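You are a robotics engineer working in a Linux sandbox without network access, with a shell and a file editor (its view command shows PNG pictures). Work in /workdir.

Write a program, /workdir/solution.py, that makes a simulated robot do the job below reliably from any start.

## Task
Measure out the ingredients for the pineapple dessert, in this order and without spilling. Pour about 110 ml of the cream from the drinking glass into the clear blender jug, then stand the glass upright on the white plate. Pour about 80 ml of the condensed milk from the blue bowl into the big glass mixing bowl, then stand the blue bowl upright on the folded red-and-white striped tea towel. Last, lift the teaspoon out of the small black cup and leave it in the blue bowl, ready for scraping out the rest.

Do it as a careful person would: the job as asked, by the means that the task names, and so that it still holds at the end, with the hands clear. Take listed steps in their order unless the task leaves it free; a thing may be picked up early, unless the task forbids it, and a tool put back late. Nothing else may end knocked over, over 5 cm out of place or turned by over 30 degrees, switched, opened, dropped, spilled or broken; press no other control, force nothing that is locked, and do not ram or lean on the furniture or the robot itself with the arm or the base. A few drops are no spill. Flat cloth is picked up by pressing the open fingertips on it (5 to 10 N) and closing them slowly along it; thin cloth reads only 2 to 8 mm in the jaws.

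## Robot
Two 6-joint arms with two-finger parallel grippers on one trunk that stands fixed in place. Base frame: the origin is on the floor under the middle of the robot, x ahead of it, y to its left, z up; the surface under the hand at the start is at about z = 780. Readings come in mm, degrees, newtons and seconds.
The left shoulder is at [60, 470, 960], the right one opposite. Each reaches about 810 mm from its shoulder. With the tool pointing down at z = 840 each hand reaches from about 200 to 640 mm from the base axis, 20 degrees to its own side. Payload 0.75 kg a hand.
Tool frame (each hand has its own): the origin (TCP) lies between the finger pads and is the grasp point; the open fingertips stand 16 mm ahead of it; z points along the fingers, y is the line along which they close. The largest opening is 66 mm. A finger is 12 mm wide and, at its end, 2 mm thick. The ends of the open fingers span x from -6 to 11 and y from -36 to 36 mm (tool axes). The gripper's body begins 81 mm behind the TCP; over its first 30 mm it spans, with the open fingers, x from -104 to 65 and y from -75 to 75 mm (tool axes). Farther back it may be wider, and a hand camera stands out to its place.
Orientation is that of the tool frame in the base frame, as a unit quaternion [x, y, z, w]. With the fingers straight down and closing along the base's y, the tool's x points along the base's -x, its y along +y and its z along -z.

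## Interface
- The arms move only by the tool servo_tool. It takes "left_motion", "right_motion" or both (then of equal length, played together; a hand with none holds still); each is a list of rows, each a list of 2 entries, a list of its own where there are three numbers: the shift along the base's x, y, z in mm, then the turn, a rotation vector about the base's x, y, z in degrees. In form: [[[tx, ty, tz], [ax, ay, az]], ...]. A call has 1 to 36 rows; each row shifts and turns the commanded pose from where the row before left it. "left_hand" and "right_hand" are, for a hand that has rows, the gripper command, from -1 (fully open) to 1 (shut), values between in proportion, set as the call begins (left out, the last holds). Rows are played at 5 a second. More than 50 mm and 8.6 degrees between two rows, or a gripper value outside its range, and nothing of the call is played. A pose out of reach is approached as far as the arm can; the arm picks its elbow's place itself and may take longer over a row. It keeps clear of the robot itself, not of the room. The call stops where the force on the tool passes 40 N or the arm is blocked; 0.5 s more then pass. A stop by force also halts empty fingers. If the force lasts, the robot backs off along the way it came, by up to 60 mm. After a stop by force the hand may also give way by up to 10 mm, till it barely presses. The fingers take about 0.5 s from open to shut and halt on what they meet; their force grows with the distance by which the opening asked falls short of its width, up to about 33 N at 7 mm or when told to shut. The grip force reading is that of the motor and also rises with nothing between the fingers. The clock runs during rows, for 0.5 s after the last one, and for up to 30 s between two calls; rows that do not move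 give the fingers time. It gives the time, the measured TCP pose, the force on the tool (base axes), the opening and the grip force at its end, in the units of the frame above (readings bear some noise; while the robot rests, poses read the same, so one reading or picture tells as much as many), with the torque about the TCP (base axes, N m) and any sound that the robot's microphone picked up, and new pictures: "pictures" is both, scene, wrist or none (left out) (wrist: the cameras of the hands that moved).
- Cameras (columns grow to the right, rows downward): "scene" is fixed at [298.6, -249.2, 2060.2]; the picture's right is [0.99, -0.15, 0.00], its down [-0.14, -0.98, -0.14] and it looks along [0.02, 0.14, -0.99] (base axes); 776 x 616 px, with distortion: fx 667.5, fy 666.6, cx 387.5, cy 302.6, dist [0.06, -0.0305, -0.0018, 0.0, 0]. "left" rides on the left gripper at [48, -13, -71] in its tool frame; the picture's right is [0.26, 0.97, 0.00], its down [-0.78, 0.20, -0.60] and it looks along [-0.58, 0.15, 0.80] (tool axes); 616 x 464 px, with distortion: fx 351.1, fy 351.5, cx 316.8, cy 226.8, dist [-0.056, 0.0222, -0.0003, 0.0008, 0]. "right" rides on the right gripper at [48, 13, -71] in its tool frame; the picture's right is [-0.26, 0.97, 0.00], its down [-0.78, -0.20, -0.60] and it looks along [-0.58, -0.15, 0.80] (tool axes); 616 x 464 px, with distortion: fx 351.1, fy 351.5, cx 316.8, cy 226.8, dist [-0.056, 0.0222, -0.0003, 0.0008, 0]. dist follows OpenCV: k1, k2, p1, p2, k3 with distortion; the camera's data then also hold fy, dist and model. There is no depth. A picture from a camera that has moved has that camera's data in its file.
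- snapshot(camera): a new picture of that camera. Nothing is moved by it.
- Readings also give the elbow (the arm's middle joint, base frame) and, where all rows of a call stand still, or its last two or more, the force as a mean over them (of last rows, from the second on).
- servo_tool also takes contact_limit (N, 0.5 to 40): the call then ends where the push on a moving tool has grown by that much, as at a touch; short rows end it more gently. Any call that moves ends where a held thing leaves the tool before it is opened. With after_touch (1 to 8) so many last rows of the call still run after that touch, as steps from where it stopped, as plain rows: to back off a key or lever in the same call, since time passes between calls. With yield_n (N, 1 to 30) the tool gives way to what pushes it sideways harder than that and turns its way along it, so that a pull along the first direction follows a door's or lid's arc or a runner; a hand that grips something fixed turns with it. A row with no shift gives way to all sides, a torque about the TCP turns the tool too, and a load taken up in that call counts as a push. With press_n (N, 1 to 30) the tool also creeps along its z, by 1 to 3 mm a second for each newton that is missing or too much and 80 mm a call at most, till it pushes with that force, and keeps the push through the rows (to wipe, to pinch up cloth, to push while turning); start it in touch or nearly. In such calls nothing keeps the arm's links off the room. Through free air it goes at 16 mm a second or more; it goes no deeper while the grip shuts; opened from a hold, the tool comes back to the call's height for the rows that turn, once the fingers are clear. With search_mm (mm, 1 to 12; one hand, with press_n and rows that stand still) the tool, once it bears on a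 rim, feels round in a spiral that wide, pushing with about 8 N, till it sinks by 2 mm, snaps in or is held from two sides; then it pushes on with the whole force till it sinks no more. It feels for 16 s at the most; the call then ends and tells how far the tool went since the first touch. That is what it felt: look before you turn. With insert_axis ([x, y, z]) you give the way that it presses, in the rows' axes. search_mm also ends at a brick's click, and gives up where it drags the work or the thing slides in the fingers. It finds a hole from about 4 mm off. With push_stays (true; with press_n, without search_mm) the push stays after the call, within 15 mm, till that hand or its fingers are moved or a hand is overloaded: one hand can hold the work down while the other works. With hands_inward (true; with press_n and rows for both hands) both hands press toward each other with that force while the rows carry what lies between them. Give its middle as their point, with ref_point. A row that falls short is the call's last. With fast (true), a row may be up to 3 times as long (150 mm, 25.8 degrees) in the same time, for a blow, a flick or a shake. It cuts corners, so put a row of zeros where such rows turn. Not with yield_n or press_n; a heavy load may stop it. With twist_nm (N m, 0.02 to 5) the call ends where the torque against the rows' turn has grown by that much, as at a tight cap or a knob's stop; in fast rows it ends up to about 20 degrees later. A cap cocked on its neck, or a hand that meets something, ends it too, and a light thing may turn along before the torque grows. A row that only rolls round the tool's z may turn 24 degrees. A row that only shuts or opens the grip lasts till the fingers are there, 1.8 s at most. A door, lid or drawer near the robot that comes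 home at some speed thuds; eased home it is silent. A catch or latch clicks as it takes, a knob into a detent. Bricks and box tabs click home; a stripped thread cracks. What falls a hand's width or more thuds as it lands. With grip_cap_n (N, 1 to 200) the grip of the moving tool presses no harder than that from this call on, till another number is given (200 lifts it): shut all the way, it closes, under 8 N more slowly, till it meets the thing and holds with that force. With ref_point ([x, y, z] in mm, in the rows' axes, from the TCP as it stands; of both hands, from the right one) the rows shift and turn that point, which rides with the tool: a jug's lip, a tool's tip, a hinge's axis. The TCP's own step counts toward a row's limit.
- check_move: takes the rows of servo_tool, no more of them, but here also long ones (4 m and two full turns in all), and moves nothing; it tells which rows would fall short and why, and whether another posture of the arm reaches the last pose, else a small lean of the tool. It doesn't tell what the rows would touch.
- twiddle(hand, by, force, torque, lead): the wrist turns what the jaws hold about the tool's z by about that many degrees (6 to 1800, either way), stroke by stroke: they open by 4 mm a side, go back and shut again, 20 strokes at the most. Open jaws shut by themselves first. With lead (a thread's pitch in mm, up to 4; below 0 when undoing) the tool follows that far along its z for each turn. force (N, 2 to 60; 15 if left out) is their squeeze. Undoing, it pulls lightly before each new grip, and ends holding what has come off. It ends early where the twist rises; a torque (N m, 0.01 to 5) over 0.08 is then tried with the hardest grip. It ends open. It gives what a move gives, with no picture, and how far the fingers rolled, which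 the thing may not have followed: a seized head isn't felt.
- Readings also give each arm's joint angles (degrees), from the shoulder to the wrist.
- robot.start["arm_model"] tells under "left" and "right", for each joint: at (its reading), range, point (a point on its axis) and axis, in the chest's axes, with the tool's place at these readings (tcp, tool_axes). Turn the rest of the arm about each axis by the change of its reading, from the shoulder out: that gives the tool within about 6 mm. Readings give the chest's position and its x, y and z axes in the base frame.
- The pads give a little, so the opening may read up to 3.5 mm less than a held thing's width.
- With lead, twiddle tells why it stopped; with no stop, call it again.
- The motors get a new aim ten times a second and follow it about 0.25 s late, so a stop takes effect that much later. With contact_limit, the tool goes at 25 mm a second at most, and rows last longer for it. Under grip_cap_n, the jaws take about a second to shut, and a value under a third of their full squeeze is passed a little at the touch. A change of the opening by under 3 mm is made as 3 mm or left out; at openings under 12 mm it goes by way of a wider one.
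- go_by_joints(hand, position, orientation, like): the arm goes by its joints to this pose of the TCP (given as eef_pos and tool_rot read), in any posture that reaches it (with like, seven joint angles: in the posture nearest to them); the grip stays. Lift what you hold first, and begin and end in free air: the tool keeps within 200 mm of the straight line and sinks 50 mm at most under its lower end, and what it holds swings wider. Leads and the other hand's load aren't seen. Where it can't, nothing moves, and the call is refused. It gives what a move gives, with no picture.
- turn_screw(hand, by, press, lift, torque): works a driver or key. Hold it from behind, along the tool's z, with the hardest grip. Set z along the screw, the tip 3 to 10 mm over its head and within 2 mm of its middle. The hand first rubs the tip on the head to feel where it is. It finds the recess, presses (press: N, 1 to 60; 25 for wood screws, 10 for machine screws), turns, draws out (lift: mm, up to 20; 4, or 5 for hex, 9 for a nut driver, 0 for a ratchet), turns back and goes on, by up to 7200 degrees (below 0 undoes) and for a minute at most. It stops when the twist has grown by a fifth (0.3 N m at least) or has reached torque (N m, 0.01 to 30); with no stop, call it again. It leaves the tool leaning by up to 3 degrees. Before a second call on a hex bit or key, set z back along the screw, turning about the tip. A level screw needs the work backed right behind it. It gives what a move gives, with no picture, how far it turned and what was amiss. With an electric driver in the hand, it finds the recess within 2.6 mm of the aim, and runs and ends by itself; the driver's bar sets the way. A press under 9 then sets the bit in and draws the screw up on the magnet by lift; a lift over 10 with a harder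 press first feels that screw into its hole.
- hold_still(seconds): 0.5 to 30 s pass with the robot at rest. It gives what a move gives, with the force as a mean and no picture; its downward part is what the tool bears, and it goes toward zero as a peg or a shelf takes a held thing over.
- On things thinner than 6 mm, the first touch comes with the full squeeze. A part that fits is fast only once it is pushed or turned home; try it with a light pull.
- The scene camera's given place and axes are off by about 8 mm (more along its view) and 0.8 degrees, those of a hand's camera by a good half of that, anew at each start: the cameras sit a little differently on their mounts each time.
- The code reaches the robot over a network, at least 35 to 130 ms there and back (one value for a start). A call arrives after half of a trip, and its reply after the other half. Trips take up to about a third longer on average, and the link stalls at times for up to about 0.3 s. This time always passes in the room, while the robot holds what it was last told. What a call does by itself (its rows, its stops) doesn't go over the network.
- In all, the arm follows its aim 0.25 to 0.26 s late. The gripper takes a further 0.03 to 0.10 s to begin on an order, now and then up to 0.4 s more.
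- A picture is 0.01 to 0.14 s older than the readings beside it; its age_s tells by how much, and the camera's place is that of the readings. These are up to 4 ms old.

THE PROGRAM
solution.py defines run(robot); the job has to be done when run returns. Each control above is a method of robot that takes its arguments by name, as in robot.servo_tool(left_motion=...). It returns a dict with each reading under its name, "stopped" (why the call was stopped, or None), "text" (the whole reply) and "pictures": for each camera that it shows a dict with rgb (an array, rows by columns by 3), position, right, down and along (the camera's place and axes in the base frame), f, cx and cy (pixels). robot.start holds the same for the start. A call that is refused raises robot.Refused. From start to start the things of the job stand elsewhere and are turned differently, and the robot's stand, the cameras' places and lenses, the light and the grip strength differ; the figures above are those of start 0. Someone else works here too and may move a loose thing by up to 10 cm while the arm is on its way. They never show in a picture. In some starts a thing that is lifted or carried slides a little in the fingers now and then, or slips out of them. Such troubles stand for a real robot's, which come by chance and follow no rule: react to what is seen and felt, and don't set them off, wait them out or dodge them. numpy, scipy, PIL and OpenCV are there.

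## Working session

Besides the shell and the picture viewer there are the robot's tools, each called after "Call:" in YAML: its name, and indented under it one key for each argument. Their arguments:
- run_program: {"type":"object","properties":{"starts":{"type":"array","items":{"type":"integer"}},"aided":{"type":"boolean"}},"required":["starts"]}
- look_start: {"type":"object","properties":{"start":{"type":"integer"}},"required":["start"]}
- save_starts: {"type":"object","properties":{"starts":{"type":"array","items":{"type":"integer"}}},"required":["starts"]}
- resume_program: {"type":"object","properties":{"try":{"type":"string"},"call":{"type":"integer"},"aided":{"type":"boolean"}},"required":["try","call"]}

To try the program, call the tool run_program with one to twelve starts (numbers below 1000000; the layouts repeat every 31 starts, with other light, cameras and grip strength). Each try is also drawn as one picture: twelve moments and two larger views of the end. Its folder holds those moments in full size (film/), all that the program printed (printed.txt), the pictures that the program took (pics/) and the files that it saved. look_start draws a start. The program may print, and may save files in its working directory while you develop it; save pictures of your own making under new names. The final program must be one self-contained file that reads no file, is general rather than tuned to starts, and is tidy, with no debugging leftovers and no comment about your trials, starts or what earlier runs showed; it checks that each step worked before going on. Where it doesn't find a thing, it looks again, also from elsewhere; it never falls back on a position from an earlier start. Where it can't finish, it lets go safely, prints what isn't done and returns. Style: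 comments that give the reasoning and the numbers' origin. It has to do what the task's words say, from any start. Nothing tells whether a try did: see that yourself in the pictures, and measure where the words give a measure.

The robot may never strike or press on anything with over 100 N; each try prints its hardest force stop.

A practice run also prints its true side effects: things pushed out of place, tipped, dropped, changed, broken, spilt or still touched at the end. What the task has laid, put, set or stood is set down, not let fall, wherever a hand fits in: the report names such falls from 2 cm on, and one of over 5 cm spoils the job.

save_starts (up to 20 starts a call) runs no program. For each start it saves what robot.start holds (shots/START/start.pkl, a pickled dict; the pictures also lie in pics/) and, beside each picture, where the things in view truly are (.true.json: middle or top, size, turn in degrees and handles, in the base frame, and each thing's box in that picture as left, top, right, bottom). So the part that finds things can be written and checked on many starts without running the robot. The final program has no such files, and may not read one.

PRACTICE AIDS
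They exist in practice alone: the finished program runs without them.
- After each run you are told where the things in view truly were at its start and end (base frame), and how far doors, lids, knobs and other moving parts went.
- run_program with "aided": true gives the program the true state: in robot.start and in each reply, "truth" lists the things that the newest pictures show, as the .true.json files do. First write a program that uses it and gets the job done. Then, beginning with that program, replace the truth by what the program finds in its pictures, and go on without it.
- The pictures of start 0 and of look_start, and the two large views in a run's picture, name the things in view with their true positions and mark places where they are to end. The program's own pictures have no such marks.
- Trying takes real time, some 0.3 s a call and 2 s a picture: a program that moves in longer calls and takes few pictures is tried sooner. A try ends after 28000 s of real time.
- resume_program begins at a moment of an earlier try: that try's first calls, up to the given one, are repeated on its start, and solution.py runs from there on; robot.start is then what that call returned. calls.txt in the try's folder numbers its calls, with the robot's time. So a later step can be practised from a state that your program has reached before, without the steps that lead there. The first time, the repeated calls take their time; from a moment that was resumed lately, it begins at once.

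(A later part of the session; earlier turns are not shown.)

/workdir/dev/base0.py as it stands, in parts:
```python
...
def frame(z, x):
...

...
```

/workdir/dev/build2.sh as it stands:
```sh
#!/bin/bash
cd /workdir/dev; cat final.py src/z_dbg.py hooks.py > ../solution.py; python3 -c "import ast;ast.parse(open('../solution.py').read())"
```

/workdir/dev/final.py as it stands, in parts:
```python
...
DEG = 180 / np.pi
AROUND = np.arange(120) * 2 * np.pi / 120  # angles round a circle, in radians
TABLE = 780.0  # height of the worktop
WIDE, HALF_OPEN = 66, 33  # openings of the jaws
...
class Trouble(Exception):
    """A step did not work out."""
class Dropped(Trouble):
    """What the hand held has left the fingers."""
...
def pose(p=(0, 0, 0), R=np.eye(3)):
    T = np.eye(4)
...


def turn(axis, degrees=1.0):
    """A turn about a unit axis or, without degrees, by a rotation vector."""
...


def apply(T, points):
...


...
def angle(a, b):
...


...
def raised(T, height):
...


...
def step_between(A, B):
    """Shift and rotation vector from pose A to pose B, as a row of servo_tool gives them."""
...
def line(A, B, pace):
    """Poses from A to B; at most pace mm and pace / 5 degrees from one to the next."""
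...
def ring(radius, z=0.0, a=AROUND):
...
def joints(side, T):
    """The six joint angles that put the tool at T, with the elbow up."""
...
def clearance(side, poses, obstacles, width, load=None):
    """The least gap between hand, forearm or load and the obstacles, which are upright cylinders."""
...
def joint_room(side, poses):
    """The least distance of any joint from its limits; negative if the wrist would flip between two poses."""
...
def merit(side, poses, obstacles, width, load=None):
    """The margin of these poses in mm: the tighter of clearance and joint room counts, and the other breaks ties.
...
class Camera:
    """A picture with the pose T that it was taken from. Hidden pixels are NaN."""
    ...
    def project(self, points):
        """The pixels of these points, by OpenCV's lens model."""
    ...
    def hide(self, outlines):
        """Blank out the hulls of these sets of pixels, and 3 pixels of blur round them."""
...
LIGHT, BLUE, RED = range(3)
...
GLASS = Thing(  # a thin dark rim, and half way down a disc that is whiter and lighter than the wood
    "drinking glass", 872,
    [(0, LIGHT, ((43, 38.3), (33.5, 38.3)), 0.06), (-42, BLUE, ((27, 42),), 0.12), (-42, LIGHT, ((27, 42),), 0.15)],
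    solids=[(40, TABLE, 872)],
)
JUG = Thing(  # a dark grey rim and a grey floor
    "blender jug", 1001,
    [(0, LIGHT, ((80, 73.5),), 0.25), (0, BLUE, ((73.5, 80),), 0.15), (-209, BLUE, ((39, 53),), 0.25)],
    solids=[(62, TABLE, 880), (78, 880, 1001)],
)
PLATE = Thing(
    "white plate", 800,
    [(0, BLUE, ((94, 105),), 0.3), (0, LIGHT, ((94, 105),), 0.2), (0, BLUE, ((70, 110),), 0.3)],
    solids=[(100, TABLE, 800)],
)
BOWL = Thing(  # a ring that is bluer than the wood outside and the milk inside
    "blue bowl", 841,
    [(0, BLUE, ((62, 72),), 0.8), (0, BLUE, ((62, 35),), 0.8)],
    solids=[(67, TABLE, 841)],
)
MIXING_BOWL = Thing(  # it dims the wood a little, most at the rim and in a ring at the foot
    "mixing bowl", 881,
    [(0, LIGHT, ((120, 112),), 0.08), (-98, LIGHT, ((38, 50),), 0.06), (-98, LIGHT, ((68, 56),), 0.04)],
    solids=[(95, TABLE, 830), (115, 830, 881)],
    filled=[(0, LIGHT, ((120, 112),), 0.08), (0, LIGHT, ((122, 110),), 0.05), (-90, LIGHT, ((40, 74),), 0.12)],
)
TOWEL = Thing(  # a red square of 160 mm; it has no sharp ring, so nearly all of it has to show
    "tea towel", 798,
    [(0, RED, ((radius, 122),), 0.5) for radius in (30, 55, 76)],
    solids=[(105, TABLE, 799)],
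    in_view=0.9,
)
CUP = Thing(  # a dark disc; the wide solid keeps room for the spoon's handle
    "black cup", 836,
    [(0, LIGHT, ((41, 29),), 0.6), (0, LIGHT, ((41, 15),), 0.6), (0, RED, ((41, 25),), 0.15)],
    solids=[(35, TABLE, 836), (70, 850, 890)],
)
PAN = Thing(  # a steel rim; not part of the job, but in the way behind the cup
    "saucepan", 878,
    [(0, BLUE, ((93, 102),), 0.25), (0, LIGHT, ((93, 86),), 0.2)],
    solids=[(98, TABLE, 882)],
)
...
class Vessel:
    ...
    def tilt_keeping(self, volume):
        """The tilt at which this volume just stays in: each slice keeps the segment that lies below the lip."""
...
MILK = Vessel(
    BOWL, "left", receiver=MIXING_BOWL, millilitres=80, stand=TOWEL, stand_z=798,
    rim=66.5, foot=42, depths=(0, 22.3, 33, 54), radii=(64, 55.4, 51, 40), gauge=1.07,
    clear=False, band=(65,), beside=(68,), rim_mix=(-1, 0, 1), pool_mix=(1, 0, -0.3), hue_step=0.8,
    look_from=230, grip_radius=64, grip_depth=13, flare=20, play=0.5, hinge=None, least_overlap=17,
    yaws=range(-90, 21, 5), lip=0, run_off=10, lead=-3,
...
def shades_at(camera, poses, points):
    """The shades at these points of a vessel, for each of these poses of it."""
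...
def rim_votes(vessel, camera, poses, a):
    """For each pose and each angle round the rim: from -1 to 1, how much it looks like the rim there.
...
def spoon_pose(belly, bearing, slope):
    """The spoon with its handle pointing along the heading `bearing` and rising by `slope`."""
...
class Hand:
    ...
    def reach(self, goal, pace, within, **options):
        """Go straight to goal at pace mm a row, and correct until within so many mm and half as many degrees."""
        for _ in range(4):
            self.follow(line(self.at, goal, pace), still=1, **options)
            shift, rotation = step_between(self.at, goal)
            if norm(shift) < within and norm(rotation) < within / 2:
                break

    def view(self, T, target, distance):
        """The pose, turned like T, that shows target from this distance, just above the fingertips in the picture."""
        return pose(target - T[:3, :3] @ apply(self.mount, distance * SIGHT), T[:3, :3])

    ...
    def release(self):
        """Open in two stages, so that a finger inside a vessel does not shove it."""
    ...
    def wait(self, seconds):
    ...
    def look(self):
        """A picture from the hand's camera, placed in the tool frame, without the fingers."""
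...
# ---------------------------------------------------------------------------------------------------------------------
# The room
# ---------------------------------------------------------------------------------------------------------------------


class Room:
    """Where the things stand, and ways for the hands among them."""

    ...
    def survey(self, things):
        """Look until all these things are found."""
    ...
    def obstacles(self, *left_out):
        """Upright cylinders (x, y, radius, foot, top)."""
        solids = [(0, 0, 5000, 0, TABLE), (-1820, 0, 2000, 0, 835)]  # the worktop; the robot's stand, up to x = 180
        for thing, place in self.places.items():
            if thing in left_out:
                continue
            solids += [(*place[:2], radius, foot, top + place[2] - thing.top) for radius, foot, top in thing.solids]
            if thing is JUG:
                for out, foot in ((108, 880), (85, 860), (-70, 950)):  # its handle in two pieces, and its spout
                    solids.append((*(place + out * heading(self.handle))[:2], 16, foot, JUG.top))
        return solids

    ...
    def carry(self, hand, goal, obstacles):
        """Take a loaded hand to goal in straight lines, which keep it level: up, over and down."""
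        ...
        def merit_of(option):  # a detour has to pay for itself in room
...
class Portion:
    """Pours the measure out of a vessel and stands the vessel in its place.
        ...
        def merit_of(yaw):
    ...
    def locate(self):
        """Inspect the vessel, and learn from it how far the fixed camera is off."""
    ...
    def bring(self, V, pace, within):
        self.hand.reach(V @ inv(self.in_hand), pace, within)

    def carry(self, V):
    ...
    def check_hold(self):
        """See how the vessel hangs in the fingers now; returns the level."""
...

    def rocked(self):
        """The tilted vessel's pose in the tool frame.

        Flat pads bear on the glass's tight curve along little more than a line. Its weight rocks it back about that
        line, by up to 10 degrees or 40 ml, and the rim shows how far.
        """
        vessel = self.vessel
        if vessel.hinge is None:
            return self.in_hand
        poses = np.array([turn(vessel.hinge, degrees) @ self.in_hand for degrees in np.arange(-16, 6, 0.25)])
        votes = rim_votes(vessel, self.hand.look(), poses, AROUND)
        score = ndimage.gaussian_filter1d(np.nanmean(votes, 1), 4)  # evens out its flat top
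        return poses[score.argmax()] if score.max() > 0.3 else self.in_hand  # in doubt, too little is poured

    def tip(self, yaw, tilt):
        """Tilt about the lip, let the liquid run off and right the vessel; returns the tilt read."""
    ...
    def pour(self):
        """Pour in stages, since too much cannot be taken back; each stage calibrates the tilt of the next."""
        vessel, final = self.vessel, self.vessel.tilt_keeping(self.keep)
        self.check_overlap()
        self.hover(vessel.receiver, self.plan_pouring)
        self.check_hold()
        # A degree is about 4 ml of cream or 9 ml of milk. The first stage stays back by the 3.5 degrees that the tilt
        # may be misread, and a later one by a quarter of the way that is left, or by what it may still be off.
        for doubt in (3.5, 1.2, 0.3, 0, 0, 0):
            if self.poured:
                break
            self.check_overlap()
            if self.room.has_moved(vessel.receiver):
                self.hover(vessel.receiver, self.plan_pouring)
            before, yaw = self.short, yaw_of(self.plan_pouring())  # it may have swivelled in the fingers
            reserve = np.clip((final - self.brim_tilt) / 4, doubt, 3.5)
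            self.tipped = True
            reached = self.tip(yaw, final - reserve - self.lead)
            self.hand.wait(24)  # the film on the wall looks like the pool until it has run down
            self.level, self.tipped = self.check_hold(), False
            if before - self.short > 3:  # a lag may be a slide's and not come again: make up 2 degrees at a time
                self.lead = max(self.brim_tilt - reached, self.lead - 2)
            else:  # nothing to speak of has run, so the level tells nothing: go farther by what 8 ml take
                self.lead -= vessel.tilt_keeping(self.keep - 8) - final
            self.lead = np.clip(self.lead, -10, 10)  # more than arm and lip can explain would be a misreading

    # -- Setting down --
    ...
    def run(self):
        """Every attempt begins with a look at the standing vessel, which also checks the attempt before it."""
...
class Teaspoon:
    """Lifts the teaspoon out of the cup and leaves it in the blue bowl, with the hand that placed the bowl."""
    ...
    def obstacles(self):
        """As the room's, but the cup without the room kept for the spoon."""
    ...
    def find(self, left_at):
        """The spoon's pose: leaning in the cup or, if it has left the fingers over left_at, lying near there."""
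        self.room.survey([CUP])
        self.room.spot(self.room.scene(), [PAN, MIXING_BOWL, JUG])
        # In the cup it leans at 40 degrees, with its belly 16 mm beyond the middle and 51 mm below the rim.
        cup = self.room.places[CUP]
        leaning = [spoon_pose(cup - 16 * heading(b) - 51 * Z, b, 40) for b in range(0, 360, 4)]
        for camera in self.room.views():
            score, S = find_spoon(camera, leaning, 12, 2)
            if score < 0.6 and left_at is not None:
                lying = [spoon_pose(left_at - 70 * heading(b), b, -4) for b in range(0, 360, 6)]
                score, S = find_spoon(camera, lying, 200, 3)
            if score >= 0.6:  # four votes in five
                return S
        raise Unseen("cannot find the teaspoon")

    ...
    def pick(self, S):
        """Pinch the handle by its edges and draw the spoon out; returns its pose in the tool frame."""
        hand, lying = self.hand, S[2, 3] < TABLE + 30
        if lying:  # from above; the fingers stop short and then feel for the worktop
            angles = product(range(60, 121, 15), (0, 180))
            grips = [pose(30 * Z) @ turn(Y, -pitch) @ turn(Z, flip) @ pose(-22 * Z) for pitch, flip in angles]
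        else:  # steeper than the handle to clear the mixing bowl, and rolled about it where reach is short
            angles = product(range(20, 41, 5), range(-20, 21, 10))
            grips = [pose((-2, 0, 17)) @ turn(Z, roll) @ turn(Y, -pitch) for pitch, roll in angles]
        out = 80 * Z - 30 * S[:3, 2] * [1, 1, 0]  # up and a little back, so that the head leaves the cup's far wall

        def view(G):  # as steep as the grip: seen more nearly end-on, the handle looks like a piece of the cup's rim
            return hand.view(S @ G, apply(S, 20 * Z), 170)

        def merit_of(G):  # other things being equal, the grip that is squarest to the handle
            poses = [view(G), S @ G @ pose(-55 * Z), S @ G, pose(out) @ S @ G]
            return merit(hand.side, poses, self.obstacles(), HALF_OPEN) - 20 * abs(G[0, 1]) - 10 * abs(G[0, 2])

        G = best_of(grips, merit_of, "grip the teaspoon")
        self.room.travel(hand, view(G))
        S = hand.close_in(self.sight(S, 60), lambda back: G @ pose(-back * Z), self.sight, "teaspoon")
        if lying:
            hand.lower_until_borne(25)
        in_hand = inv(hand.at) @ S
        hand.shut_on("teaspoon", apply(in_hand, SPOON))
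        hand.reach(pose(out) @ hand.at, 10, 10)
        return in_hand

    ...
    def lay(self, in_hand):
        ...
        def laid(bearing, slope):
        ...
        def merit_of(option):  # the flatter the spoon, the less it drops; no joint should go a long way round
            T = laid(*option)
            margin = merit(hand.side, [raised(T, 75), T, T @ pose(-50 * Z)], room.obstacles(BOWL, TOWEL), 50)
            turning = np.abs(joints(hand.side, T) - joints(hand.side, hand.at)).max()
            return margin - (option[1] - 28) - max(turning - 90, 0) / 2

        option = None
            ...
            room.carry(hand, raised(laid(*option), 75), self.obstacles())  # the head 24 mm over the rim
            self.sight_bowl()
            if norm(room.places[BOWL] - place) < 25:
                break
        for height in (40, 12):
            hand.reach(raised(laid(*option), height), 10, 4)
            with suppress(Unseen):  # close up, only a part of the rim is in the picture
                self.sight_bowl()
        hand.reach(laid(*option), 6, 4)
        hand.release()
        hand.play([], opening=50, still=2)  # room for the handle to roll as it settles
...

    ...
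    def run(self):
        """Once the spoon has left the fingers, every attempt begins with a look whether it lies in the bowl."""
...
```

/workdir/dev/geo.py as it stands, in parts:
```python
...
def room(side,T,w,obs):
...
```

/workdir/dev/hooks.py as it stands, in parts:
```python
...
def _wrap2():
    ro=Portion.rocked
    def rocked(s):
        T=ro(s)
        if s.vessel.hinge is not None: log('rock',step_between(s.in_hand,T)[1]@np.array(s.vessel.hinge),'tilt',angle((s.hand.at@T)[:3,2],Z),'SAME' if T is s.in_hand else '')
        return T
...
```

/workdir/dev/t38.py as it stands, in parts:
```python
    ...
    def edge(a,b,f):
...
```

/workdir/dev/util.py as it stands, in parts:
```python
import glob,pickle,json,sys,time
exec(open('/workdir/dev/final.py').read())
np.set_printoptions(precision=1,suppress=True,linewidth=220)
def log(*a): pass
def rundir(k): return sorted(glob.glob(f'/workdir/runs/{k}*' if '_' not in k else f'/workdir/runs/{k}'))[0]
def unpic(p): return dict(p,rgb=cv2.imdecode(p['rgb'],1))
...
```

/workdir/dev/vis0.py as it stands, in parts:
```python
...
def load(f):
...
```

```bash
cd /workdir/dev; sed -n 150,186p ../runs/026_start70/printed.txt | cut -c1-200; cat > t40.py <<'E'
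from util import *
k,a,b,side=sys.argv[1],int(sys.argv[2]),int(sys.argv[3]),sys.argv[4]
LOG,NOTES=pickle.load(open(rundir(k)+'/log.pkl','rb'))
for i in range(a,b+1):
    e=LOG[i-1]; r=e['reply']
    if 'time_s' in r:
        T=pose(r[side+'_eef_pos'],Rotation.from_quat(r[side+'_tool_rot']).as_matrix())
        print(i,e['where'][:40],T[:3,3],joints(side,T),np.array(r[side+'_joint angles'] if side+'_joint angles' in r else r.get(side+'_joint_angles')))
E
python3 t40.py 026_start70 268 300 left
```

```text
#266 spoon 0.96 [571.9 119.1 869.4] [-13.3  41.8  36.8]
#269 spoon 0.97 [570.7 119.3 873.1] [-15.8  40.9  36.8]
#271 best lay down the teaspoon 36.59 [50 36]
#274 standing p [-22.5  13.1 138.8] ax [ 32.   -6.7 -47. ] lev 0.00 up [ 32.   -6.7 -47. ] share 0.84 0.00 516.35
#274 best lay down the teaspoon 12.45 [200 32]
#276 left hand out of reach, approached as far as the arm can: row 1 (row 1: joint 6 at its end (1 is at the shoulder); short by 4.0 mm and 3.0 degrees)
#277 left hand out of reach, approached as far as the arm can: row 13 (row 13: joint 6 at its end (1 is at the shoulder); short by 3.0 mm and 2.0 degrees)
#278 left hand out of reach, approached as far as the arm can: row 4 (row 4: joint 6 at its end (1 is at the shoulder); short by 4.0 mm and 2.0 degrees)
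#279 left hand out of reach, approached as far as the arm can: row 4 (row 4: joint 6 at its end (1 is at the shoulder); short by 3.0 mm and 2.0 degrees)
#280 left hand out of reach, approached as far as the arm can: row 11 (row 11: joint 6 at its end (1 is at the shoulder); short by 4.0 mm and 2.0 degrees)
#281 left hand out of reach, approached as far as the arm can: row 5 (row 5: joint 6 at its end (1 is at the shoulder); short by 3.0 mm and 2.0 degrees)
#282 left hand out of reach, approached as far as the arm can: row 5 (row 5: joint 6 at its end (1 is at the shoulder); short by 3.0 mm and 2.0 degrees)
#283 left hand out of reach, approached as far as the arm can: row 5 (row 5: joint 6 at its end (1 is at the shoulder); short by 3.0 mm and 2.0 degrees)
#284 standing p [-49.3  19.9 109.4] ax [ 31.2   1.9 -48. ] lev 0.00 up [ 31.2   1.9 -48. ] share 0.71 0.00 516.35
#285 left hand out of reach, approached as far as the arm can: row 11 (row 11: joint 6 at its end (1 is at the shoulder); short by 4.0 mm and 2.0 degrees)
#286 left hand out of reach, approached as far as the arm can: row 9 (row 9: joint 6 at its end (1 is at the shoulder); short by 3.0 mm and 1.0 degrees)
#287 left hand out of reach, approached as far as the arm can: row 9 (row 9: joint 6 at its end (1 is at the shoulder); short by 4.0 mm and 1.0 degrees)
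#288 left hand out of reach, approached as far as the arm can: row 11 (row 11: joint 6 at its end (1 is at the shoulder); short by 4.0 mm and 2.0 degrees)
#289 standing p [-50.1  24.3 109.1] ax [ 31.6   4.1 -47.6] lev 0.00 up [ 31.6   4.1 -47.6] share 0.87 0.00 516.35
#290 left hand out of reach, approached as far as the arm can: row 9 (row 9: joint 6 at its end (1 is at the shoulder); short by 4.0 mm and 2.0 degrees)
#291 left hand out of reach, approached as far as the arm can: row 9 (row 9: joint 6 at its end (1 is at the shoulder); short by 3.0 mm and 2.0 degrees)
#292 left hand out of reach, approached as far as the arm can: row 9 (row 9: joint 6 at its end (1 is at the shoulder); short by 3.0 mm and 2.0 degrees)
#293 left hand out of reach, approached as far as the arm can: row 9 (row 9: joint 6 at its end (1 is at the shoulder); short by 3.0 mm and 2.0 degrees)
#294 standing p [-46.2  28.   97.3] ax [ 31.8  10.6 -46.5] lev 0.00 up [ 31.8  10.6 -46.5] share 0.95 0.00 516.35
#295 left hand out of reach, approached as far as the arm can: row 8 (row 8: joint 6 at its end (1 is at the shoulder); short by 3.0 mm and 1.0 degrees)
#296 left hand out of reach, approached as far as the arm can: row 18 (row 18: joint 6 at its end (1 is at the shoulder); short by 3.0 mm and 1.0 degrees)
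#297 left hand out of reach, approached as far as the arm can: row 12 (row 12: joint 6 at its end (1 is at the shoulder); short by 3.0 mm and 1.0 degrees)
#298 left hand out of reach, approached as far as the arm can: row 14 (row 14: joint 6 at its end (1 is at the shoulder); short by 3.0 mm and 1.0 degrees)
#302 left hand out of reach, approached as far as the arm can: row 7 (row 7: joint 6 at its end (1 is at the shoulder); short by 10.0 mm and 1.0 degrees)
#303 left hand out of reach, approached as far as the arm can: row 8 (row 8: joint 6 at its end (1 is at the shoulder); short by 6.0 mm and 1.0 degrees)
#303 best grip the blue bowl 19.54 -60
#306 standing p [-60.8  30.  129.8] ax [ 33.1  18.9 -42.8] lev 0.00 up [ 33.1  18.9 -42.8] share 1.00 0.00 516.35
#309 spot black cup [591.4  27.8 836. ] 0.81 survey
#310 spot saucepan [749.2  57.5 878. ] 0.83 find
#310 spot mixing bowl [454.8 239.6 881. ] 0.36 find
#310 spot mixing bowl [450.1 241.3 881. ] 1.00 find
#310 spot blender jug [ 422.6 -151.7 1001. ] 0.76 find
268 play<follow<reach<close_in<pick [573.4 104.7 859.7] [ -30.1   48.9   55.5  -20.8   55.6 -124.5] [ 30.1  49.    0.   55.4  21.   55.5 124.3]
270 play<shut_on<pick [573.8 104.6 864.1] [ -30.    48.6   55.4  -21.    55.7 -124.1] [ 30.1  48.7   0.   55.3  20.9  55.7 124.1]
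271 play<follow<reach<pick [567.3 123.3 942. ] [ -28.7   41.4   53.5  -19.5   65.2 -126.4] [ 28.6  41.6   0.   53.3  19.7  65.1 126.3]
272 play<follow<reach<carry<lay [543.8 151.  974.8] [ -27.2   31.7   64.4  -20.3   64.  -124.5] [ 27.2  31.8   0.   64.3  20.3  64.  124.4]
273 play<follow<reach<carry<lay [339.6  89.6 975.7] [-41.3  20.9  82.8 -31.5  76.4 -75.8] [41.3 21.   0.  82.7 31.5 76.3 75.7]
275 play<follow<reach<carry<lay [292.2  59.  979.1] [ -61.6    4.5  106.5    4.2   36.2 -175.3] [ 61.6   4.7   0.  106.4  -4.3  36.2 175.4]
276 play<follow<reach<carry<lay [292.2  59.1 979.2] [ -61.6    4.5  106.4    4.4   36.3 -175.6] [ 61.6   4.6   0.  106.4  -4.4  36.2 175.4]
277 play<follow<reach<carry<lay [296.7  62.8 978.9] [ -60.2    4.4  106.5    1.4   36.4 -174.8] [ 60.2   4.5   0.  106.4  -1.5  36.4 174.9]
278 play<follow<reach<carry<lay [298.6  63.6 979.4] [ -59.8    4.4  106.5    0.9   36.4 -174.8] [ 59.8   4.5   0.  106.5  -1.   36.2 174.9]
279 play<follow<reach<carry<lay [299.1  64.3 979.6] [ -59.7    4.2  106.7    0.7   36.1 -175.2] [ 59.6   4.4   0.  106.5  -0.6  36.2 175. ]
280 play<follow<reach<carry<lay [304.6  66.4 980.1] [ -58.4    4.2  106.8   -1.7   35.7 -175. ] [ 58.3   4.3   0.  106.7   1.7  35.6 174.8]
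281 play<follow<reach<carry<lay [304.6  66.7 979. ] [ -58.4    4.2  107.2   -1.4   35.1 -175.4] [ 58.3   4.3   0.  107.    1.7  35.1 175. ]
282 play<follow<reach<carry<lay [306.9  69.1 977.8] [ -57.7    4.1  107.4   -2.6   34.9 -175. ] [ 57.8   4.3   0.  107.3   2.5  35.  175.1]
283 play<follow<reach<carry<lay [307.2  69.  977.3] [ -57.7    4.2  107.6   -2.7   34.6 -175. ] [ 57.7   4.3   0.  107.5   2.5  34.5 175.3]
285 play<follow<reach<lay [310.4  72.  974. ] [ -56.8    4.1  108.5   -4.3   33.4 -175.2] [ 56.8   4.2   0.  108.4   4.6  33.4 174.9]
286 play<follow<reach<lay [311.5  73.5 972.8] [ -56.4    4.   108.9   -5.4   33.  -175. ] [ 56.4   4.2   0.  108.8   5.3  32.9 175. ]
287 play<follow<reach<lay [313.7  74.8 971.8] [ -55.9    4.1  109.2   -6.2   32.5 -174.7] [ 55.9   4.1   0.  109.1   6.   32.5 174.9]
288 play<follow<reach<lay [315.5  77.2 969.4] [ -55.3    4.   109.8   -7.4   31.8 -174.9] [ 55.3   4.1   0.  109.8   7.5  31.7 174.7]
290 play<follow<reach<lay [316.7  80.3 964.9] [ -54.9    4.   110.9   -7.9   30.6 -175.3] [ 54.9   4.1   0.  110.8   7.9  30.6 175.3]
291 play<follow<reach<lay [317.6  80.8 964.3] [ -54.7    3.9  111.3   -8.5   30.  -175.5] [ 54.7   4.1   0.  111.1   8.6  30.  175.3]
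292 play<follow<reach<lay [318.3  82.2 961.5] [ -54.4    3.9  112.    -9.3   29.1 -175.6] [ 54.3   4.1   0.  111.9   9.5  29.  175.3]
293 play<follow<reach<lay [318.4  83.4 958.1] [ -53.9    3.9  112.9  -11.5   27.8 -174.5] [ 54.    4.    0.  112.9  11.5  27.7 174.6]
295 play<follow<reach<lay [319.4  83.4 957.8] [ -54.     3.9  113.2  -11.2   27.1 -175.2] [ 54.    4.1   0.  113.   11.2  27.1 175.2]
296 play<follow<reach<lay [318.7  86.  950.6] [ -53.6    4.   114.9  -13.3   25.  -175.1] [ 53.6   4.1   0.  114.8  13.4  24.9 174.9]
297 play<follow<reach<lay [319.6  87.1 948.8] [ -53.4    4.   115.4  -14.    24.2 -175.1] [ 53.5   4.2   0.  115.2  13.6  24.2 175.5]
298 play<follow<reach<lay [318.8  88.2 944.1] [ -53.5    4.2  116.4  -14.5   22.7 -175.5] [ 53.4   4.3   0.  116.3  14.5  22.7 175.4]
299 play<release<lay [319.2  88.5 943.5] [ -53.4    4.2  116.4  -14.4   22.7 -175.9] [ 53.4   4.4   0.  116.3  14.5  22.5 175.7]
300 play<release<lay [319.   88.4 943.3] [ -53.3    4.2  116.5  -15.3   22.6 -174.9] [ 53.3   4.4   0.  116.4  15.4  22.5 174.8]
```

```bash
cd /workdir; grep -l "out of reach" runs/02[3-6]*/printed.txt; cd dev; cat > t41.py <<'E'
from util import *
import collections
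# how many follow-calls each reach needed, by caller; 4 means it may not have arrived
C=collections.defaultdict(list)
for d in sorted(glob.glob('/workdir/runs/02[346]_*')):
    try: LOG,NOTES=pickle.load(open(d+'/log.pkl','rb'))
    except Exception as e: print(d,e); continue
    for i,e in enumerate(LOG):
        if 'out of reach' in e['reply'].get('text',''): C[e['where']].append(d[-11:]+'#%d'%(i+1))
for k,v in C.items(): print(k,len(v),v[:8])
E
python3 t41.py
```

```text
runs/024_start83/printed.txt
runs/026_start70/printed.txt
play<follow<trace<sweep<tip<tip2<pour 1 ['024_start83#93']
play<follow<reach<carry<lay 8 ['026_start70#276', '026_start70#277', '026_start70#278', '026_start70#279', '026_start70#280', '026_start70#281', '026_start70#282', '026_start70#283']
play<follow<reach<lay 14 ['026_start70#285', '026_start70#286', '026_start70#287', '026_start70#288', '026_start70#290', '026_start70#291', '026_start70#292', '026_start70#293']
```

```bash
cd /workdir/dev; cp final.py old/final_v2.py; cat > ed1.py <<'E'
s=open('final.py').read()
def rep(a,b):
    global s
    assert s.count(a)==1,(s.count(a),a)
    s=s.replace(a,b)

rep('''    def view(self, T, target, distance):
''','''    def arrive(self, goal, pace, within):
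        """Like reach, before pouring or letting go: to fall short by more than friction explains is a trouble."""
        self.reach(goal, pace, within)
        shift, rotation = step_between(self.at, goal)
        if norm(shift) > within + 12 or norm(rotation) > within / 2 + 6:
            raise Trouble(f"the {self.side} hand falls short of its goal")

    def view(self, T, target, distance):
''')
rep('''        self.hand.reach(V @ inv(self.in_hand), pace, within)
''','''        self.hand.arrive(V @ inv(self.in_hand), pace, within)
''')
rep('''    def rocked(self):
        """The tilted vessel's pose in the tool frame.
''','''    def rocked(self, otherwise):
        """The tilted vessel's pose in the tool frame; otherwise, if the picture does not tell.
''')
rep('''            return self.in_hand
        poses = np.array([turn(vessel.hinge, degrees) @ self.in_hand for degrees in np.arange(-16, 6, 0.25)])
        votes = rim_votes(vessel, self.hand.look(), poses, AROUND)
        score = ndimage.gaussian_filter1d(np.nanmean(votes, 1), 4)  # evens out its flat top
        return poses[score.argmax()] if score.max() > 0.3 else self.in_hand  # in doubt, too little is poured
''','''            return otherwise
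        camera = self.hand.look()
        poses = np.array([turn(vessel.hinge, degrees) @ self.in_hand for degrees in np.arange(-16, 6, 0.25)])
        # Whatever lies behind it, the rim is darker than what shows just inside its edge.
        inside, band = (shades_at(camera, poses, ring(vessel.rim + out))[LIGHT] for out in (-1, 0.7))
        votes = np.clip((inside - band) / 0.2, -1, 1)
        score = np.nansum(votes, 1) / max(np.isfinite(votes).sum(1).max(), 1)
        score = ndimage.gaussian_filter1d(score, 4)  # evens out its flat top
        return poses[score.argmax()] if score.max() > 0.2 else otherwise
''')
rep('''        for _ in range(4):
            in_hand = self.rocked()
            V = hand.at @ in_hand
            rest = tilt - angle(V[:3, 2], Z)
''','''        in_hand = self.in_hand
        for _ in range(6):
            in_hand = self.rocked(in_hand)
            V = hand.at @ in_hand
            rest = min(tilt - angle(V[:3, 2], Z), 4)  # one picture alone is not trusted for more
''')
rep('''        vessel, final = self.vessel, self.vessel.tilt_keeping(self.keep)
''','''        vessel, final, extra = self.vessel, self.vessel.tilt_keeping(self.keep), 0
''')
rep('''            reached = self.tip(yaw, final - reserve - self.lead)
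            self.hand.wait(24)  # the film on the wall looks like the pool until it has run down
            self.level, self.tipped = self.check_hold(), False
            if before - self.short > 3:  # a lag may be a slide's and not come again: make up 2 degrees at a time
                self.lead = max(self.brim_tilt - reached, self.lead - 2)
            else:  # nothing to speak of has run, so the level tells nothing: go farther by what 8 ml take
                self.lead -= vessel.tilt_keeping(self.keep - 8) - final
            self.lead = np.clip(self.lead, -10, 10)  # more than arm and lip can explain would be a misreading
''','''            reached = self.tip(yaw, final - reserve - self.lead + extra)
            self.hand.wait(24)  # the film on the wall looks like the pool until it has run down
            self.level = self.check_hold()
            if self.short > before + 8:  # it is put down, and read at rest
                raise Trouble(f"the level in the {self.thing.name} seems to have risen")
            self.tipped = False
            if self.short < before - 3:
                # A lag may be a slide's and not come again, so it is made up 2 degrees at a time. More than 10
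                # degrees, which arm and lip can explain, would be a misreading.
                self.lead, extra = np.clip(self.brim_tilt - reached, max(self.lead - 2, -10), 10), 0
            else:  # nothing to speak of has run, so the level tells nothing: go farther by what 8 ml take
                extra += vessel.tilt_keeping(self.keep - 8) - final
''')
rep('''            T = laid(*option)
            margin = merit(hand.side, [raised(T, 75), T, T @ pose(-50 * Z)], room.obstacles(BOWL, TOWEL), 50)
            turning = np.abs(joints(hand.side, T) - joints(hand.side, hand.at)).max()
            return margin - (option[1] - 28) - max(turning - 90, 0) / 2
''','''            # Where the bowl seems to stand higher or lower than the towel, that is the readings' error.
            T = raised(laid(*option), MILK.stand_z + MILK.height - room.places[BOWL][2])
            margin = merit(hand.side, [raised(T, 75), T, T @ pose(-50 * Z)], room.obstacles(BOWL, TOWEL), 50)
            turning = np.abs(joints(hand.side, T) - joints(hand.side, hand.at)).max()
            beyond = max(-joint_room(hand.side, line(hand.at, raised(T, 75), 45)), 0)  # past a limit, on the way
            return margin - (option[1] - 28) - max(turning - 90, 0) / 2 - 3 * beyond
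''')
rep('''        hand.reach(laid(*option), 6, 4)
''','''        hand.arrive(laid(*option), 6, 4)
''')
open('final.py','w').write(s)
h=open('hooks.py').read()
h=h.replace("def rocked(s):\n        T=ro(s)","def rocked(s,o):\n        T=ro(s,o)").replace("T is s.in_hand","T is o")
open('hooks.py','w').write(h)
E
python3 ed1.py; awk 'length>120' final.py; ./build2.sh; cat > t42.py <<'E'
from util import *
# why the lying spoon could not be gripped
LOG,NOTES=pickle.load(open(rundir('026_start70')+'/log.pkl','rb'))
P={}
for n in NOTES:
    if n[1]=='spot' and n[0]<=312 and n[2][2]>=.5: P[n[2][0]]=n[2][1]
print(P)
E
python3 t42.py; ls ../runs/026_start70 ../runs/026_start70/pics | head -30
```

```text
{'drinking glass': array([ 535.3, -362.7,  872. ]), 'blender jug': array([ 422.6, -151.7, 1001. ]), 'white plate': array([ 296.1, -485.7,  800. ]), 'blue bowl': array([458.3,  59.1, 841. ]), 'mixing bowl': array([450.1, 241.3, 881. ]), 'tea towel': array([279.8,  28.2, 798. ]), 'black cup': array([591.4,  27.8, 836. ]), 'saucepan': array([749.2,  57.5, 878. ])}
../runs/026_start70:
calls.txt
film
film.png
log.pkl
pics
printed.txt
solution.py

../runs/026_start70/pics:
000_left.json
000_left.png
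000_right.json
000_right.png
000_scene.json
000_scene.png
004_scene.json
004_scene.png
005_scene.json
005_scene.png
006_scene.json
006_scene.png
010_right.json
010_right.png
014_right.json
014_right.png
016_right.json
016_right.png
020_scene.json
020_scene.png
```

View /workdir/runs/026_start70/film.png

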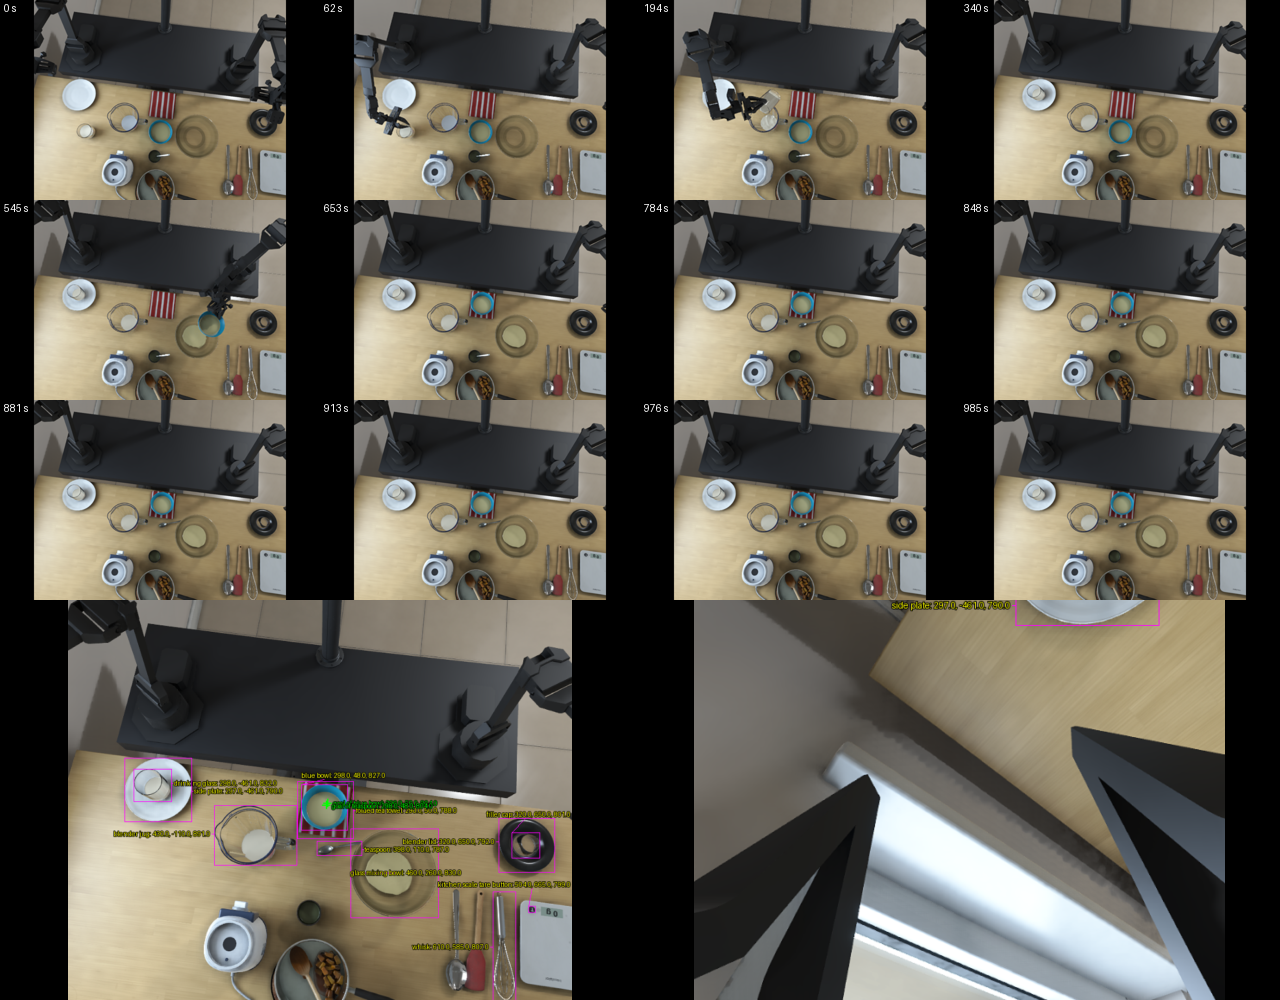

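```bash
cd /workdir/dev; cat > t42.py <<'E'
from util import *
LOG,NOTES=pickle.load(open(rundir('026_start70')+'/log.pkl','rb'))
P={}
for n in NOTES:
    if n[1]=='spot' and n[0]<=312 and n[2][2]>=.5: P[n[2][0]]=n[2][1]
class R: start=dict(LOG[0]['reply'],pictures={c:unpic(p) for c,p in LOG[0]['reply']['pictures'].items()})
room=Room(R); room.places={t:P[t.name] for t in (GLASS,JUG,PLATE,BOWL,MIXING_BOWL,TOWEL,CUP,PAN)}
room.places[BOWL]=np.r_[P['tea towel'][:2],859]; room.places[GLASS]=np.r_[P['white plate'][:2],881]; room.handle=90
hand=room.hands['left']; obs=room.obstacles(CUP) + [(*room.places[CUP][:2], *CUP.solids[0])]
b=np.arctan2(54.4,-17.7)*DEG; S=spoon_pose(np.zeros(3),b,-4); S[:3,3]=(369,147.4,782.6)
for along in (30,45,60):
  for flip in (0,180):
    row=[]
    for pitch in range(45,136,15):
        G=pose(along * Z) @ turn(Y, -pitch) @ turn(Z, flip) @ pose(-22 * Z)
        out = 80 * Z - 30 * S[:3, 2] * [1, 1, 0]
        poses=[hand.view(S @ G, apply(S, 20 * Z), 170), S @ G @ pose(-55 * Z), S @ G, pose(out) @ S @ G]
        row.append('%4.0f/%4.0f(%4.0f)'%(clearance('left',poses,obs,33),joint_room('left',poses),merit('left',poses,obs,33)- 20 * abs(G[0, 1]) - 10 * abs(G[0, 2])))
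    print(along,flip,*row)
print(G)
E
python3 t42.py
```

```text
30 0  -30/  14( -39)  -30/   4( -41)  -30/  16( -41)  -25/  21( -36)  -11/  16( -20)   -7/  -1( -16)  -42/ -21( -55)
30 180  -30/  14( -39)  -26/   4( -37)  -26/  16( -37)  -25/  36( -34)  -11/  28( -19)  -30/   3( -41)  -42/ -21( -55)
45 0  -30/  13( -39)  -30/   4( -41)  -29/  18( -40)  -13/  20( -23)   -2/  15( -11)   -4/ -18( -37)  -42/ -21( -55)
45 180  -30/  13( -39)  -26/   4( -37)  -26/  18( -36)  -14/  35( -22)   -7/  25( -15)  -30/ -18( -43)  -42/ -21( -55)
60 0  -30/  12( -39)  -30/   4( -41)  -28/  19( -39)  -12/  19( -21)   -6/  15( -15)  -16/ -21( -44)  -42/ -21( -55)
60 180  -30/  12( -39)  -26/   4( -37)  -22/  19( -32)  -14/  33( -22)  -22/  22( -32)  -30/ -21( -45)  -42/ -21( -55)
[[ 0.7  0.  -0.7 15.6]
 [ 0.  -1.   0.   0. ]
 [-0.7 -0.  -0.7 75.6]
 [ 0.   0.   0.   1. ]]
```

```bash
cd /workdir/dev; cat > ed2.py <<'E'
s=open('final.py').read()
def rep(a,b):
    global s
    assert s.count(a)==1,(s.count(a),a)
    s=s.replace(a,b)
rep('''            if score < 0.6 and left_at is not None:
''','''            if score < 0.6 and left_at is not None:
                camera.hide([camera.project(self.room.places[TOWEL] + ring(90))])  # a white stripe looks like a handle
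''')
rep('''        hand, lying = self.hand, S[2, 3] < TABLE + 30
        if lying:  # from above; the fingers stop short and then feel for the worktop
            angles = product(range(60, 121, 15), (0, 180))
            grips = [pose(30 * Z) @ turn(Y, -pitch) @ turn(Z, flip) @ pose(-22 * Z) for pitch, flip in angles]
''','''        hand, lying, obstacles = self.hand, S[2, 3] < TABLE + 30, self.obstacles()
        if lying:  # from above; the fingers stop short and then feel for the worktop, so that is no obstacle
            obstacles.remove(WORKTOP)
            angles = product(range(60, 121, 15), (0, 180))
            grips = [pose(35 * Z) @ turn(Y, -pitch) @ turn(Z, flip) @ pose(-22 * Z) for pitch, flip in angles]
''')
rep('''        def merit_of(G):  # other things being equal, the grip that is squarest to the handle
            poses = [view(G), S @ G @ pose(-55 * Z), S @ G, pose(out) @ S @ G]
            return merit(hand.side, poses, self.obstacles(), HALF_OPEN) - 20 * abs(G[0, 1]) - 10 * abs(G[0, 2])
''','''        def merit_of(G):  # other things being equal, the grip that is squarest to the handle
            poses = [view(G), S @ G @ pose(-55 * Z), S @ G, pose(out) @ S @ G]
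            askew = abs(G[2, 2]) if lying else 2 * abs(G[0, 1]) + abs(G[0, 2])
            return merit(hand.side, poses, obstacles, HALF_OPEN) - 10 * askew
''')
rep('''        solids = [(0, 0, 5000, 0, TABLE), (-1820, 0, 2000, 0, 835)]  # the worktop; the robot's stand, up to x = 180
''','''        solids = [WORKTOP, (-1820, 0, 2000, 0, 835)]  # the second is the robot's stand, which reaches to x = 180
''')
rep('''# The room
# ---------------------------------------------------------------------------------------------------------------------

''','''# The room
# ---------------------------------------------------------------------------------------------------------------------

WORKTOP = (0, 0, 5000, 0, TABLE)  # as an obstacle

''')
open('final.py','w').write(s)
E
python3 ed2.py; awk 'length>120' final.py; ./build2.sh; grep -n "" ../runs/026_start70/calls.txt | sed -n 245,275p | cut -c1-150
```

```text
245:245 652.5 s servo_tool
246:246 652.5 s snapshot
247:247 654.0 s servo_tool
248:248 654.0 s snapshot
249:249 654.1 s snapshot
250:250 654.3 s snapshot
251:251 662.2 s servo_tool
252:252 667.6 s servo_tool
253:253 667.6 s snapshot
254:254 669.1 s servo_tool
255:255 669.1 s snapshot
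256:256 670.5 s servo_tool
257:257 670.6 s snapshot
258:258 672.0 s servo_tool
259:259 672.9 s servo_tool
260:260 673.8 s servo_tool
261:261 674.8 s servo_tool
262:262 674.8 s snapshot
263:263 675.8 s servo_tool
264:264 676.7 s servo_tool
265:265 676.8 s snapshot
266:266 677.7 s servo_tool
267:267 678.7 s servo_tool
268:268 678.7 s snapshot
269:269 680.7 s servo_tool
270:270 684.2 s servo_tool
271:271 686.4 s servo_tool
272:272 693.1 s servo_tool
273:273 693.1 s snapshot
274:274 702.0 s servo_tool
275:275 702.8 s servo_tool
```

```bash
cd /workdir/dev; cat > mk_spoon.py <<'E'
# dev only: run the spoon step alone from a resumed moment; with "down", first put the spoon on the table
from util import *
k,mode=sys.argv[1],sys.argv[2]
LOG,NOTES=pickle.load(open(rundir(k)+'/log.pkl','rb')); st=LOG[0]['reply']
M={s:fit_mount(s,Camera(unpic(st['pictures'][s])),st[s+'_width']).tolist() for s in('left','right')}
src=open('final.py').read()+open('src/z_dbg.py').read()+open('hooks.py').read()+f'''
_M={M!r}
def fit_mount(side,camera,width): return np.array(_M[side])
def _run(robot):
    st=dict(robot.hold_still(seconds=0.5)); p=robot.snapshot(camera='scene')['pictures']['scene']
    st['pictures']=dict(scene=p,left=p,right=p); robot.start=st
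    room=Room(robot); milk=Portion(room,MILK); sp=Teaspoon(room,milk)
    room.survey([JUG,MIXING_BOWL,CUP,BOWL]); room.places[TOWEL]=np.r_[room.places[BOWL][:2],798]
    milk.locate()
    if {mode!r}=='down':
        lay=sp.lay
        def once(in_hand):
            sp.lay=lay; hand=sp.hand
            T=spoon_pose(np.array({sys.argv[3] if len(sys.argv)>3 else 0}),{sys.argv[4] if len(sys.argv)>4 else 0},15)@inv(in_hand)
            room.carry(hand,raised(T,40),sp.obstacles()); hand.reach(T,8,4); hand.release(); hand.reach(raised(hand.at,40),10,15)
            raise Dropped('test')
        sp.lay=once
    try: sp.run(); print('Done.')
    except Trouble as t: print('Stopped',t)
'''
open('../solution.py','w').write(src)
E
python3 mk_spoon.py 026_start70 normal
```

```text
(no output)
```

Call:
resume_program:
  try: "026_start70"
  call: 246

```text
start 70: the program ran to its end; ended at 813 s after 78 calls; force stops 0; side effects: none; picture: runs/027_start70/film.png
truly, at the start (base frame, mm): drinking glass middle [512.0, -357.0, 826.0], turned 7.0 degrees; blender jug middle [430.0, -110.0, 891.0], turned -90.0 degrees; side plate middle [297.0, -461.0, 790.0], turned 4.0 degrees; blue bowl middle [460.0, 60.0, 811.0], turned -90.0 degrees; glass mixing bowl middle [460.0, 260.0, 830.0], turned -90.0 degrees; folded tea towel middle [290.0, 50.0, 788.0], turned -90.0 degrees; teaspoon middle [592.0, 74.0, 834.0], turned -75.0 degrees; filler cap middle [320.0, 650.0, 801.0], turned -90.0 degrees; blender lid middle [320.0, 650.0, 792.0], turned -90.0 degrees
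truly, at the end (base frame, mm): drinking glass middle [298.0, -461.0, 832.0], turned 19.0 degrees; blender jug middle [430.0, -110.0, 891.0], turned -90.0 degrees; side plate middle [297.0, -461.0, 790.0], turned 4.0 degrees; blue bowl middle [298.0, 48.0, 827.0], turned -110.0 degrees; glass mixing bowl middle [460.0, 260.0, 830.0], turned -90.0 degrees; folded tea towel middle [290.0, 50.0, 788.0], turned -90.0 degrees; teaspoon middle [329.0, 71.0, 843.0], turned -140.0 degrees; filler cap middle [320.0, 650.0, 801.0], turned -90.0 degrees; blender lid middle [320.0, 650.0, 792.0], turned -90.0 degrees; kitchen scale tare button middle [504.0, 665.0, 799.0], slid to -0.0 (shut 0.0, open 2.0); whisk middle [610.0, 585.0, 807.0], turned 2.0 degrees
truly, parts that move: kitchen scale tare button slides from 0 (shut) to 2 (open) mm: -0 at the start, -0 to -0 on the way, -0 at the end; blender speed dial turns from 0 (shut) to 135 (open) degrees: 0 at the start, 0 to 0 on the way, 0 at the end; jug safety pin slides from 0 (shut) to 5 (open) mm: -0 at the start, -0 to -0 on the way, -0 at the end
t mixing bowl [476.  256.3 881. ] 1.00 survey
#4 spot black cup [617.5  42.2 836. ] 0.85 survey
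#4 spot blue bowl [314.6  42.1 841. ] 1.00 survey
#4 best grip the blue bowl 10.79 -20
#7 standing p [-41.2  32.3 170.3] ax [ 30.   13.4 -47. ] lev 0.00 up [ 30.   13.4 -47. ] share 1.00 0.00 516.35
#9 standing p [-34.7  11.8 144.5] ax [ 30.9  13.3 -46.4] lev 29.78 up [ 30.9  13.3 -46.4] share 1.00 0.96 175.78
#12 standing p [-32.5  14.  137.1] ax [ 31.8  19.4 -43.6] lev 29.75 up [ 31.8  19.4 -43.6] share 1.00 1.00 176.07
#15 spot blue bowl [314.5  41.8 841. ] 1.00 survey
#15 best grip the blue bowl 6.49 -60
#18 standing p [-35.   25.2 186.4] ax [ 27.   21.1 -45.9] lev 0.00 up [ 27.   21.1 -45.9] share 1.00 0.00 516.35
#20 standing p [-31.2  14.  141.7] ax [ 29.1  21.3 -44.5] lev 29.68 up [ 29.1  21.3 -44.5] share 1.00 1.00 176.66
#22 standing p [-31.3  15.4 136.4] ax [ 31.   19.4 -44.1] lev 29.69 up [ 31.   19.4 -44.1] share 1.00 1.00 176.54
#25 spot black cup [592.5  27.6 836. ] 0.86 survey
#26 spot saucepan [750.  59. 878.] 0.83 find
#26 spot mixing bowl [455.5 240.2 881. ] 0.35 find
#26 spot mixing bowl [451.1 241.4 881. ] 1.00 find
#26 spot blender jug [ 423.5 -150.8 1001. ] 0.77 find
#27 spoon 0.79 [569.9 109.4 881. ] [-13.6  41.7  36.8]
#27 best grip the teaspoon 17.54 
#30 spoon 0.96 [581.9 130.4 881. ] [-16.4  40.7  36.8]
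#32 spoon 0.98 [577.1 126.5 884.2] [-19.2  39.5  36.8]
#37 spoon 1.00 [573.5 122.4 873.4] [-16.8  40.6  36.8]
#40 spoon 0.94 [572.  117.7 868.7] [-16.3  40.8  36.8]
#45 spoon 0.97 [570.6 118.4 870.9] [-16.2  40.8  36.8]
#47 spoon 0.97 [570.9 119.9 873.3] [-16.   40.9  36.8]
#49 best lay down the teaspoon 27.00 [40 36]
#52 standing p [ -5.6  15.9 116.7] ax [ 31.5  -7.7 -47.3] lev 0.00 up [ 31.5  -7.7 -47.3] share 0.95 0.00 516.35
#55 standing p [ 12.9   8.4 135.3] ax [ 33.8  -6.  -45.9] lev 0.00 up [ 33.8  -6.  -45.9] share 0.92 0.00 516.35
#58 standing p [43.2  5.7 96.3] ax [ 32.7  -5.  -46.8] lev 0.00 up [ 32.7  -5.  -46.8] share 0.93 0.00 516.35
#60 standing p [51.1  1.3 74.1] ax [ 32.8  -5.7 -46.6] lev 0.00 up [ 32.8  -5.7 -46.6] share 0.94 0.00 516.35
Trying again: no free way to grip the blue bowl.
Trying again: no free way to grip the blue bowl.
Trying again: no free way to grip the blue bowl.
Trying again: no free way to grip the blue bowl.
Trying again: no free way to grip the blue bowl.
Trying again: no free way to grip the blue bowl.
Trying again: no free way to grip the blue bowl.
Stopped too many attempts with the teaspoon
```

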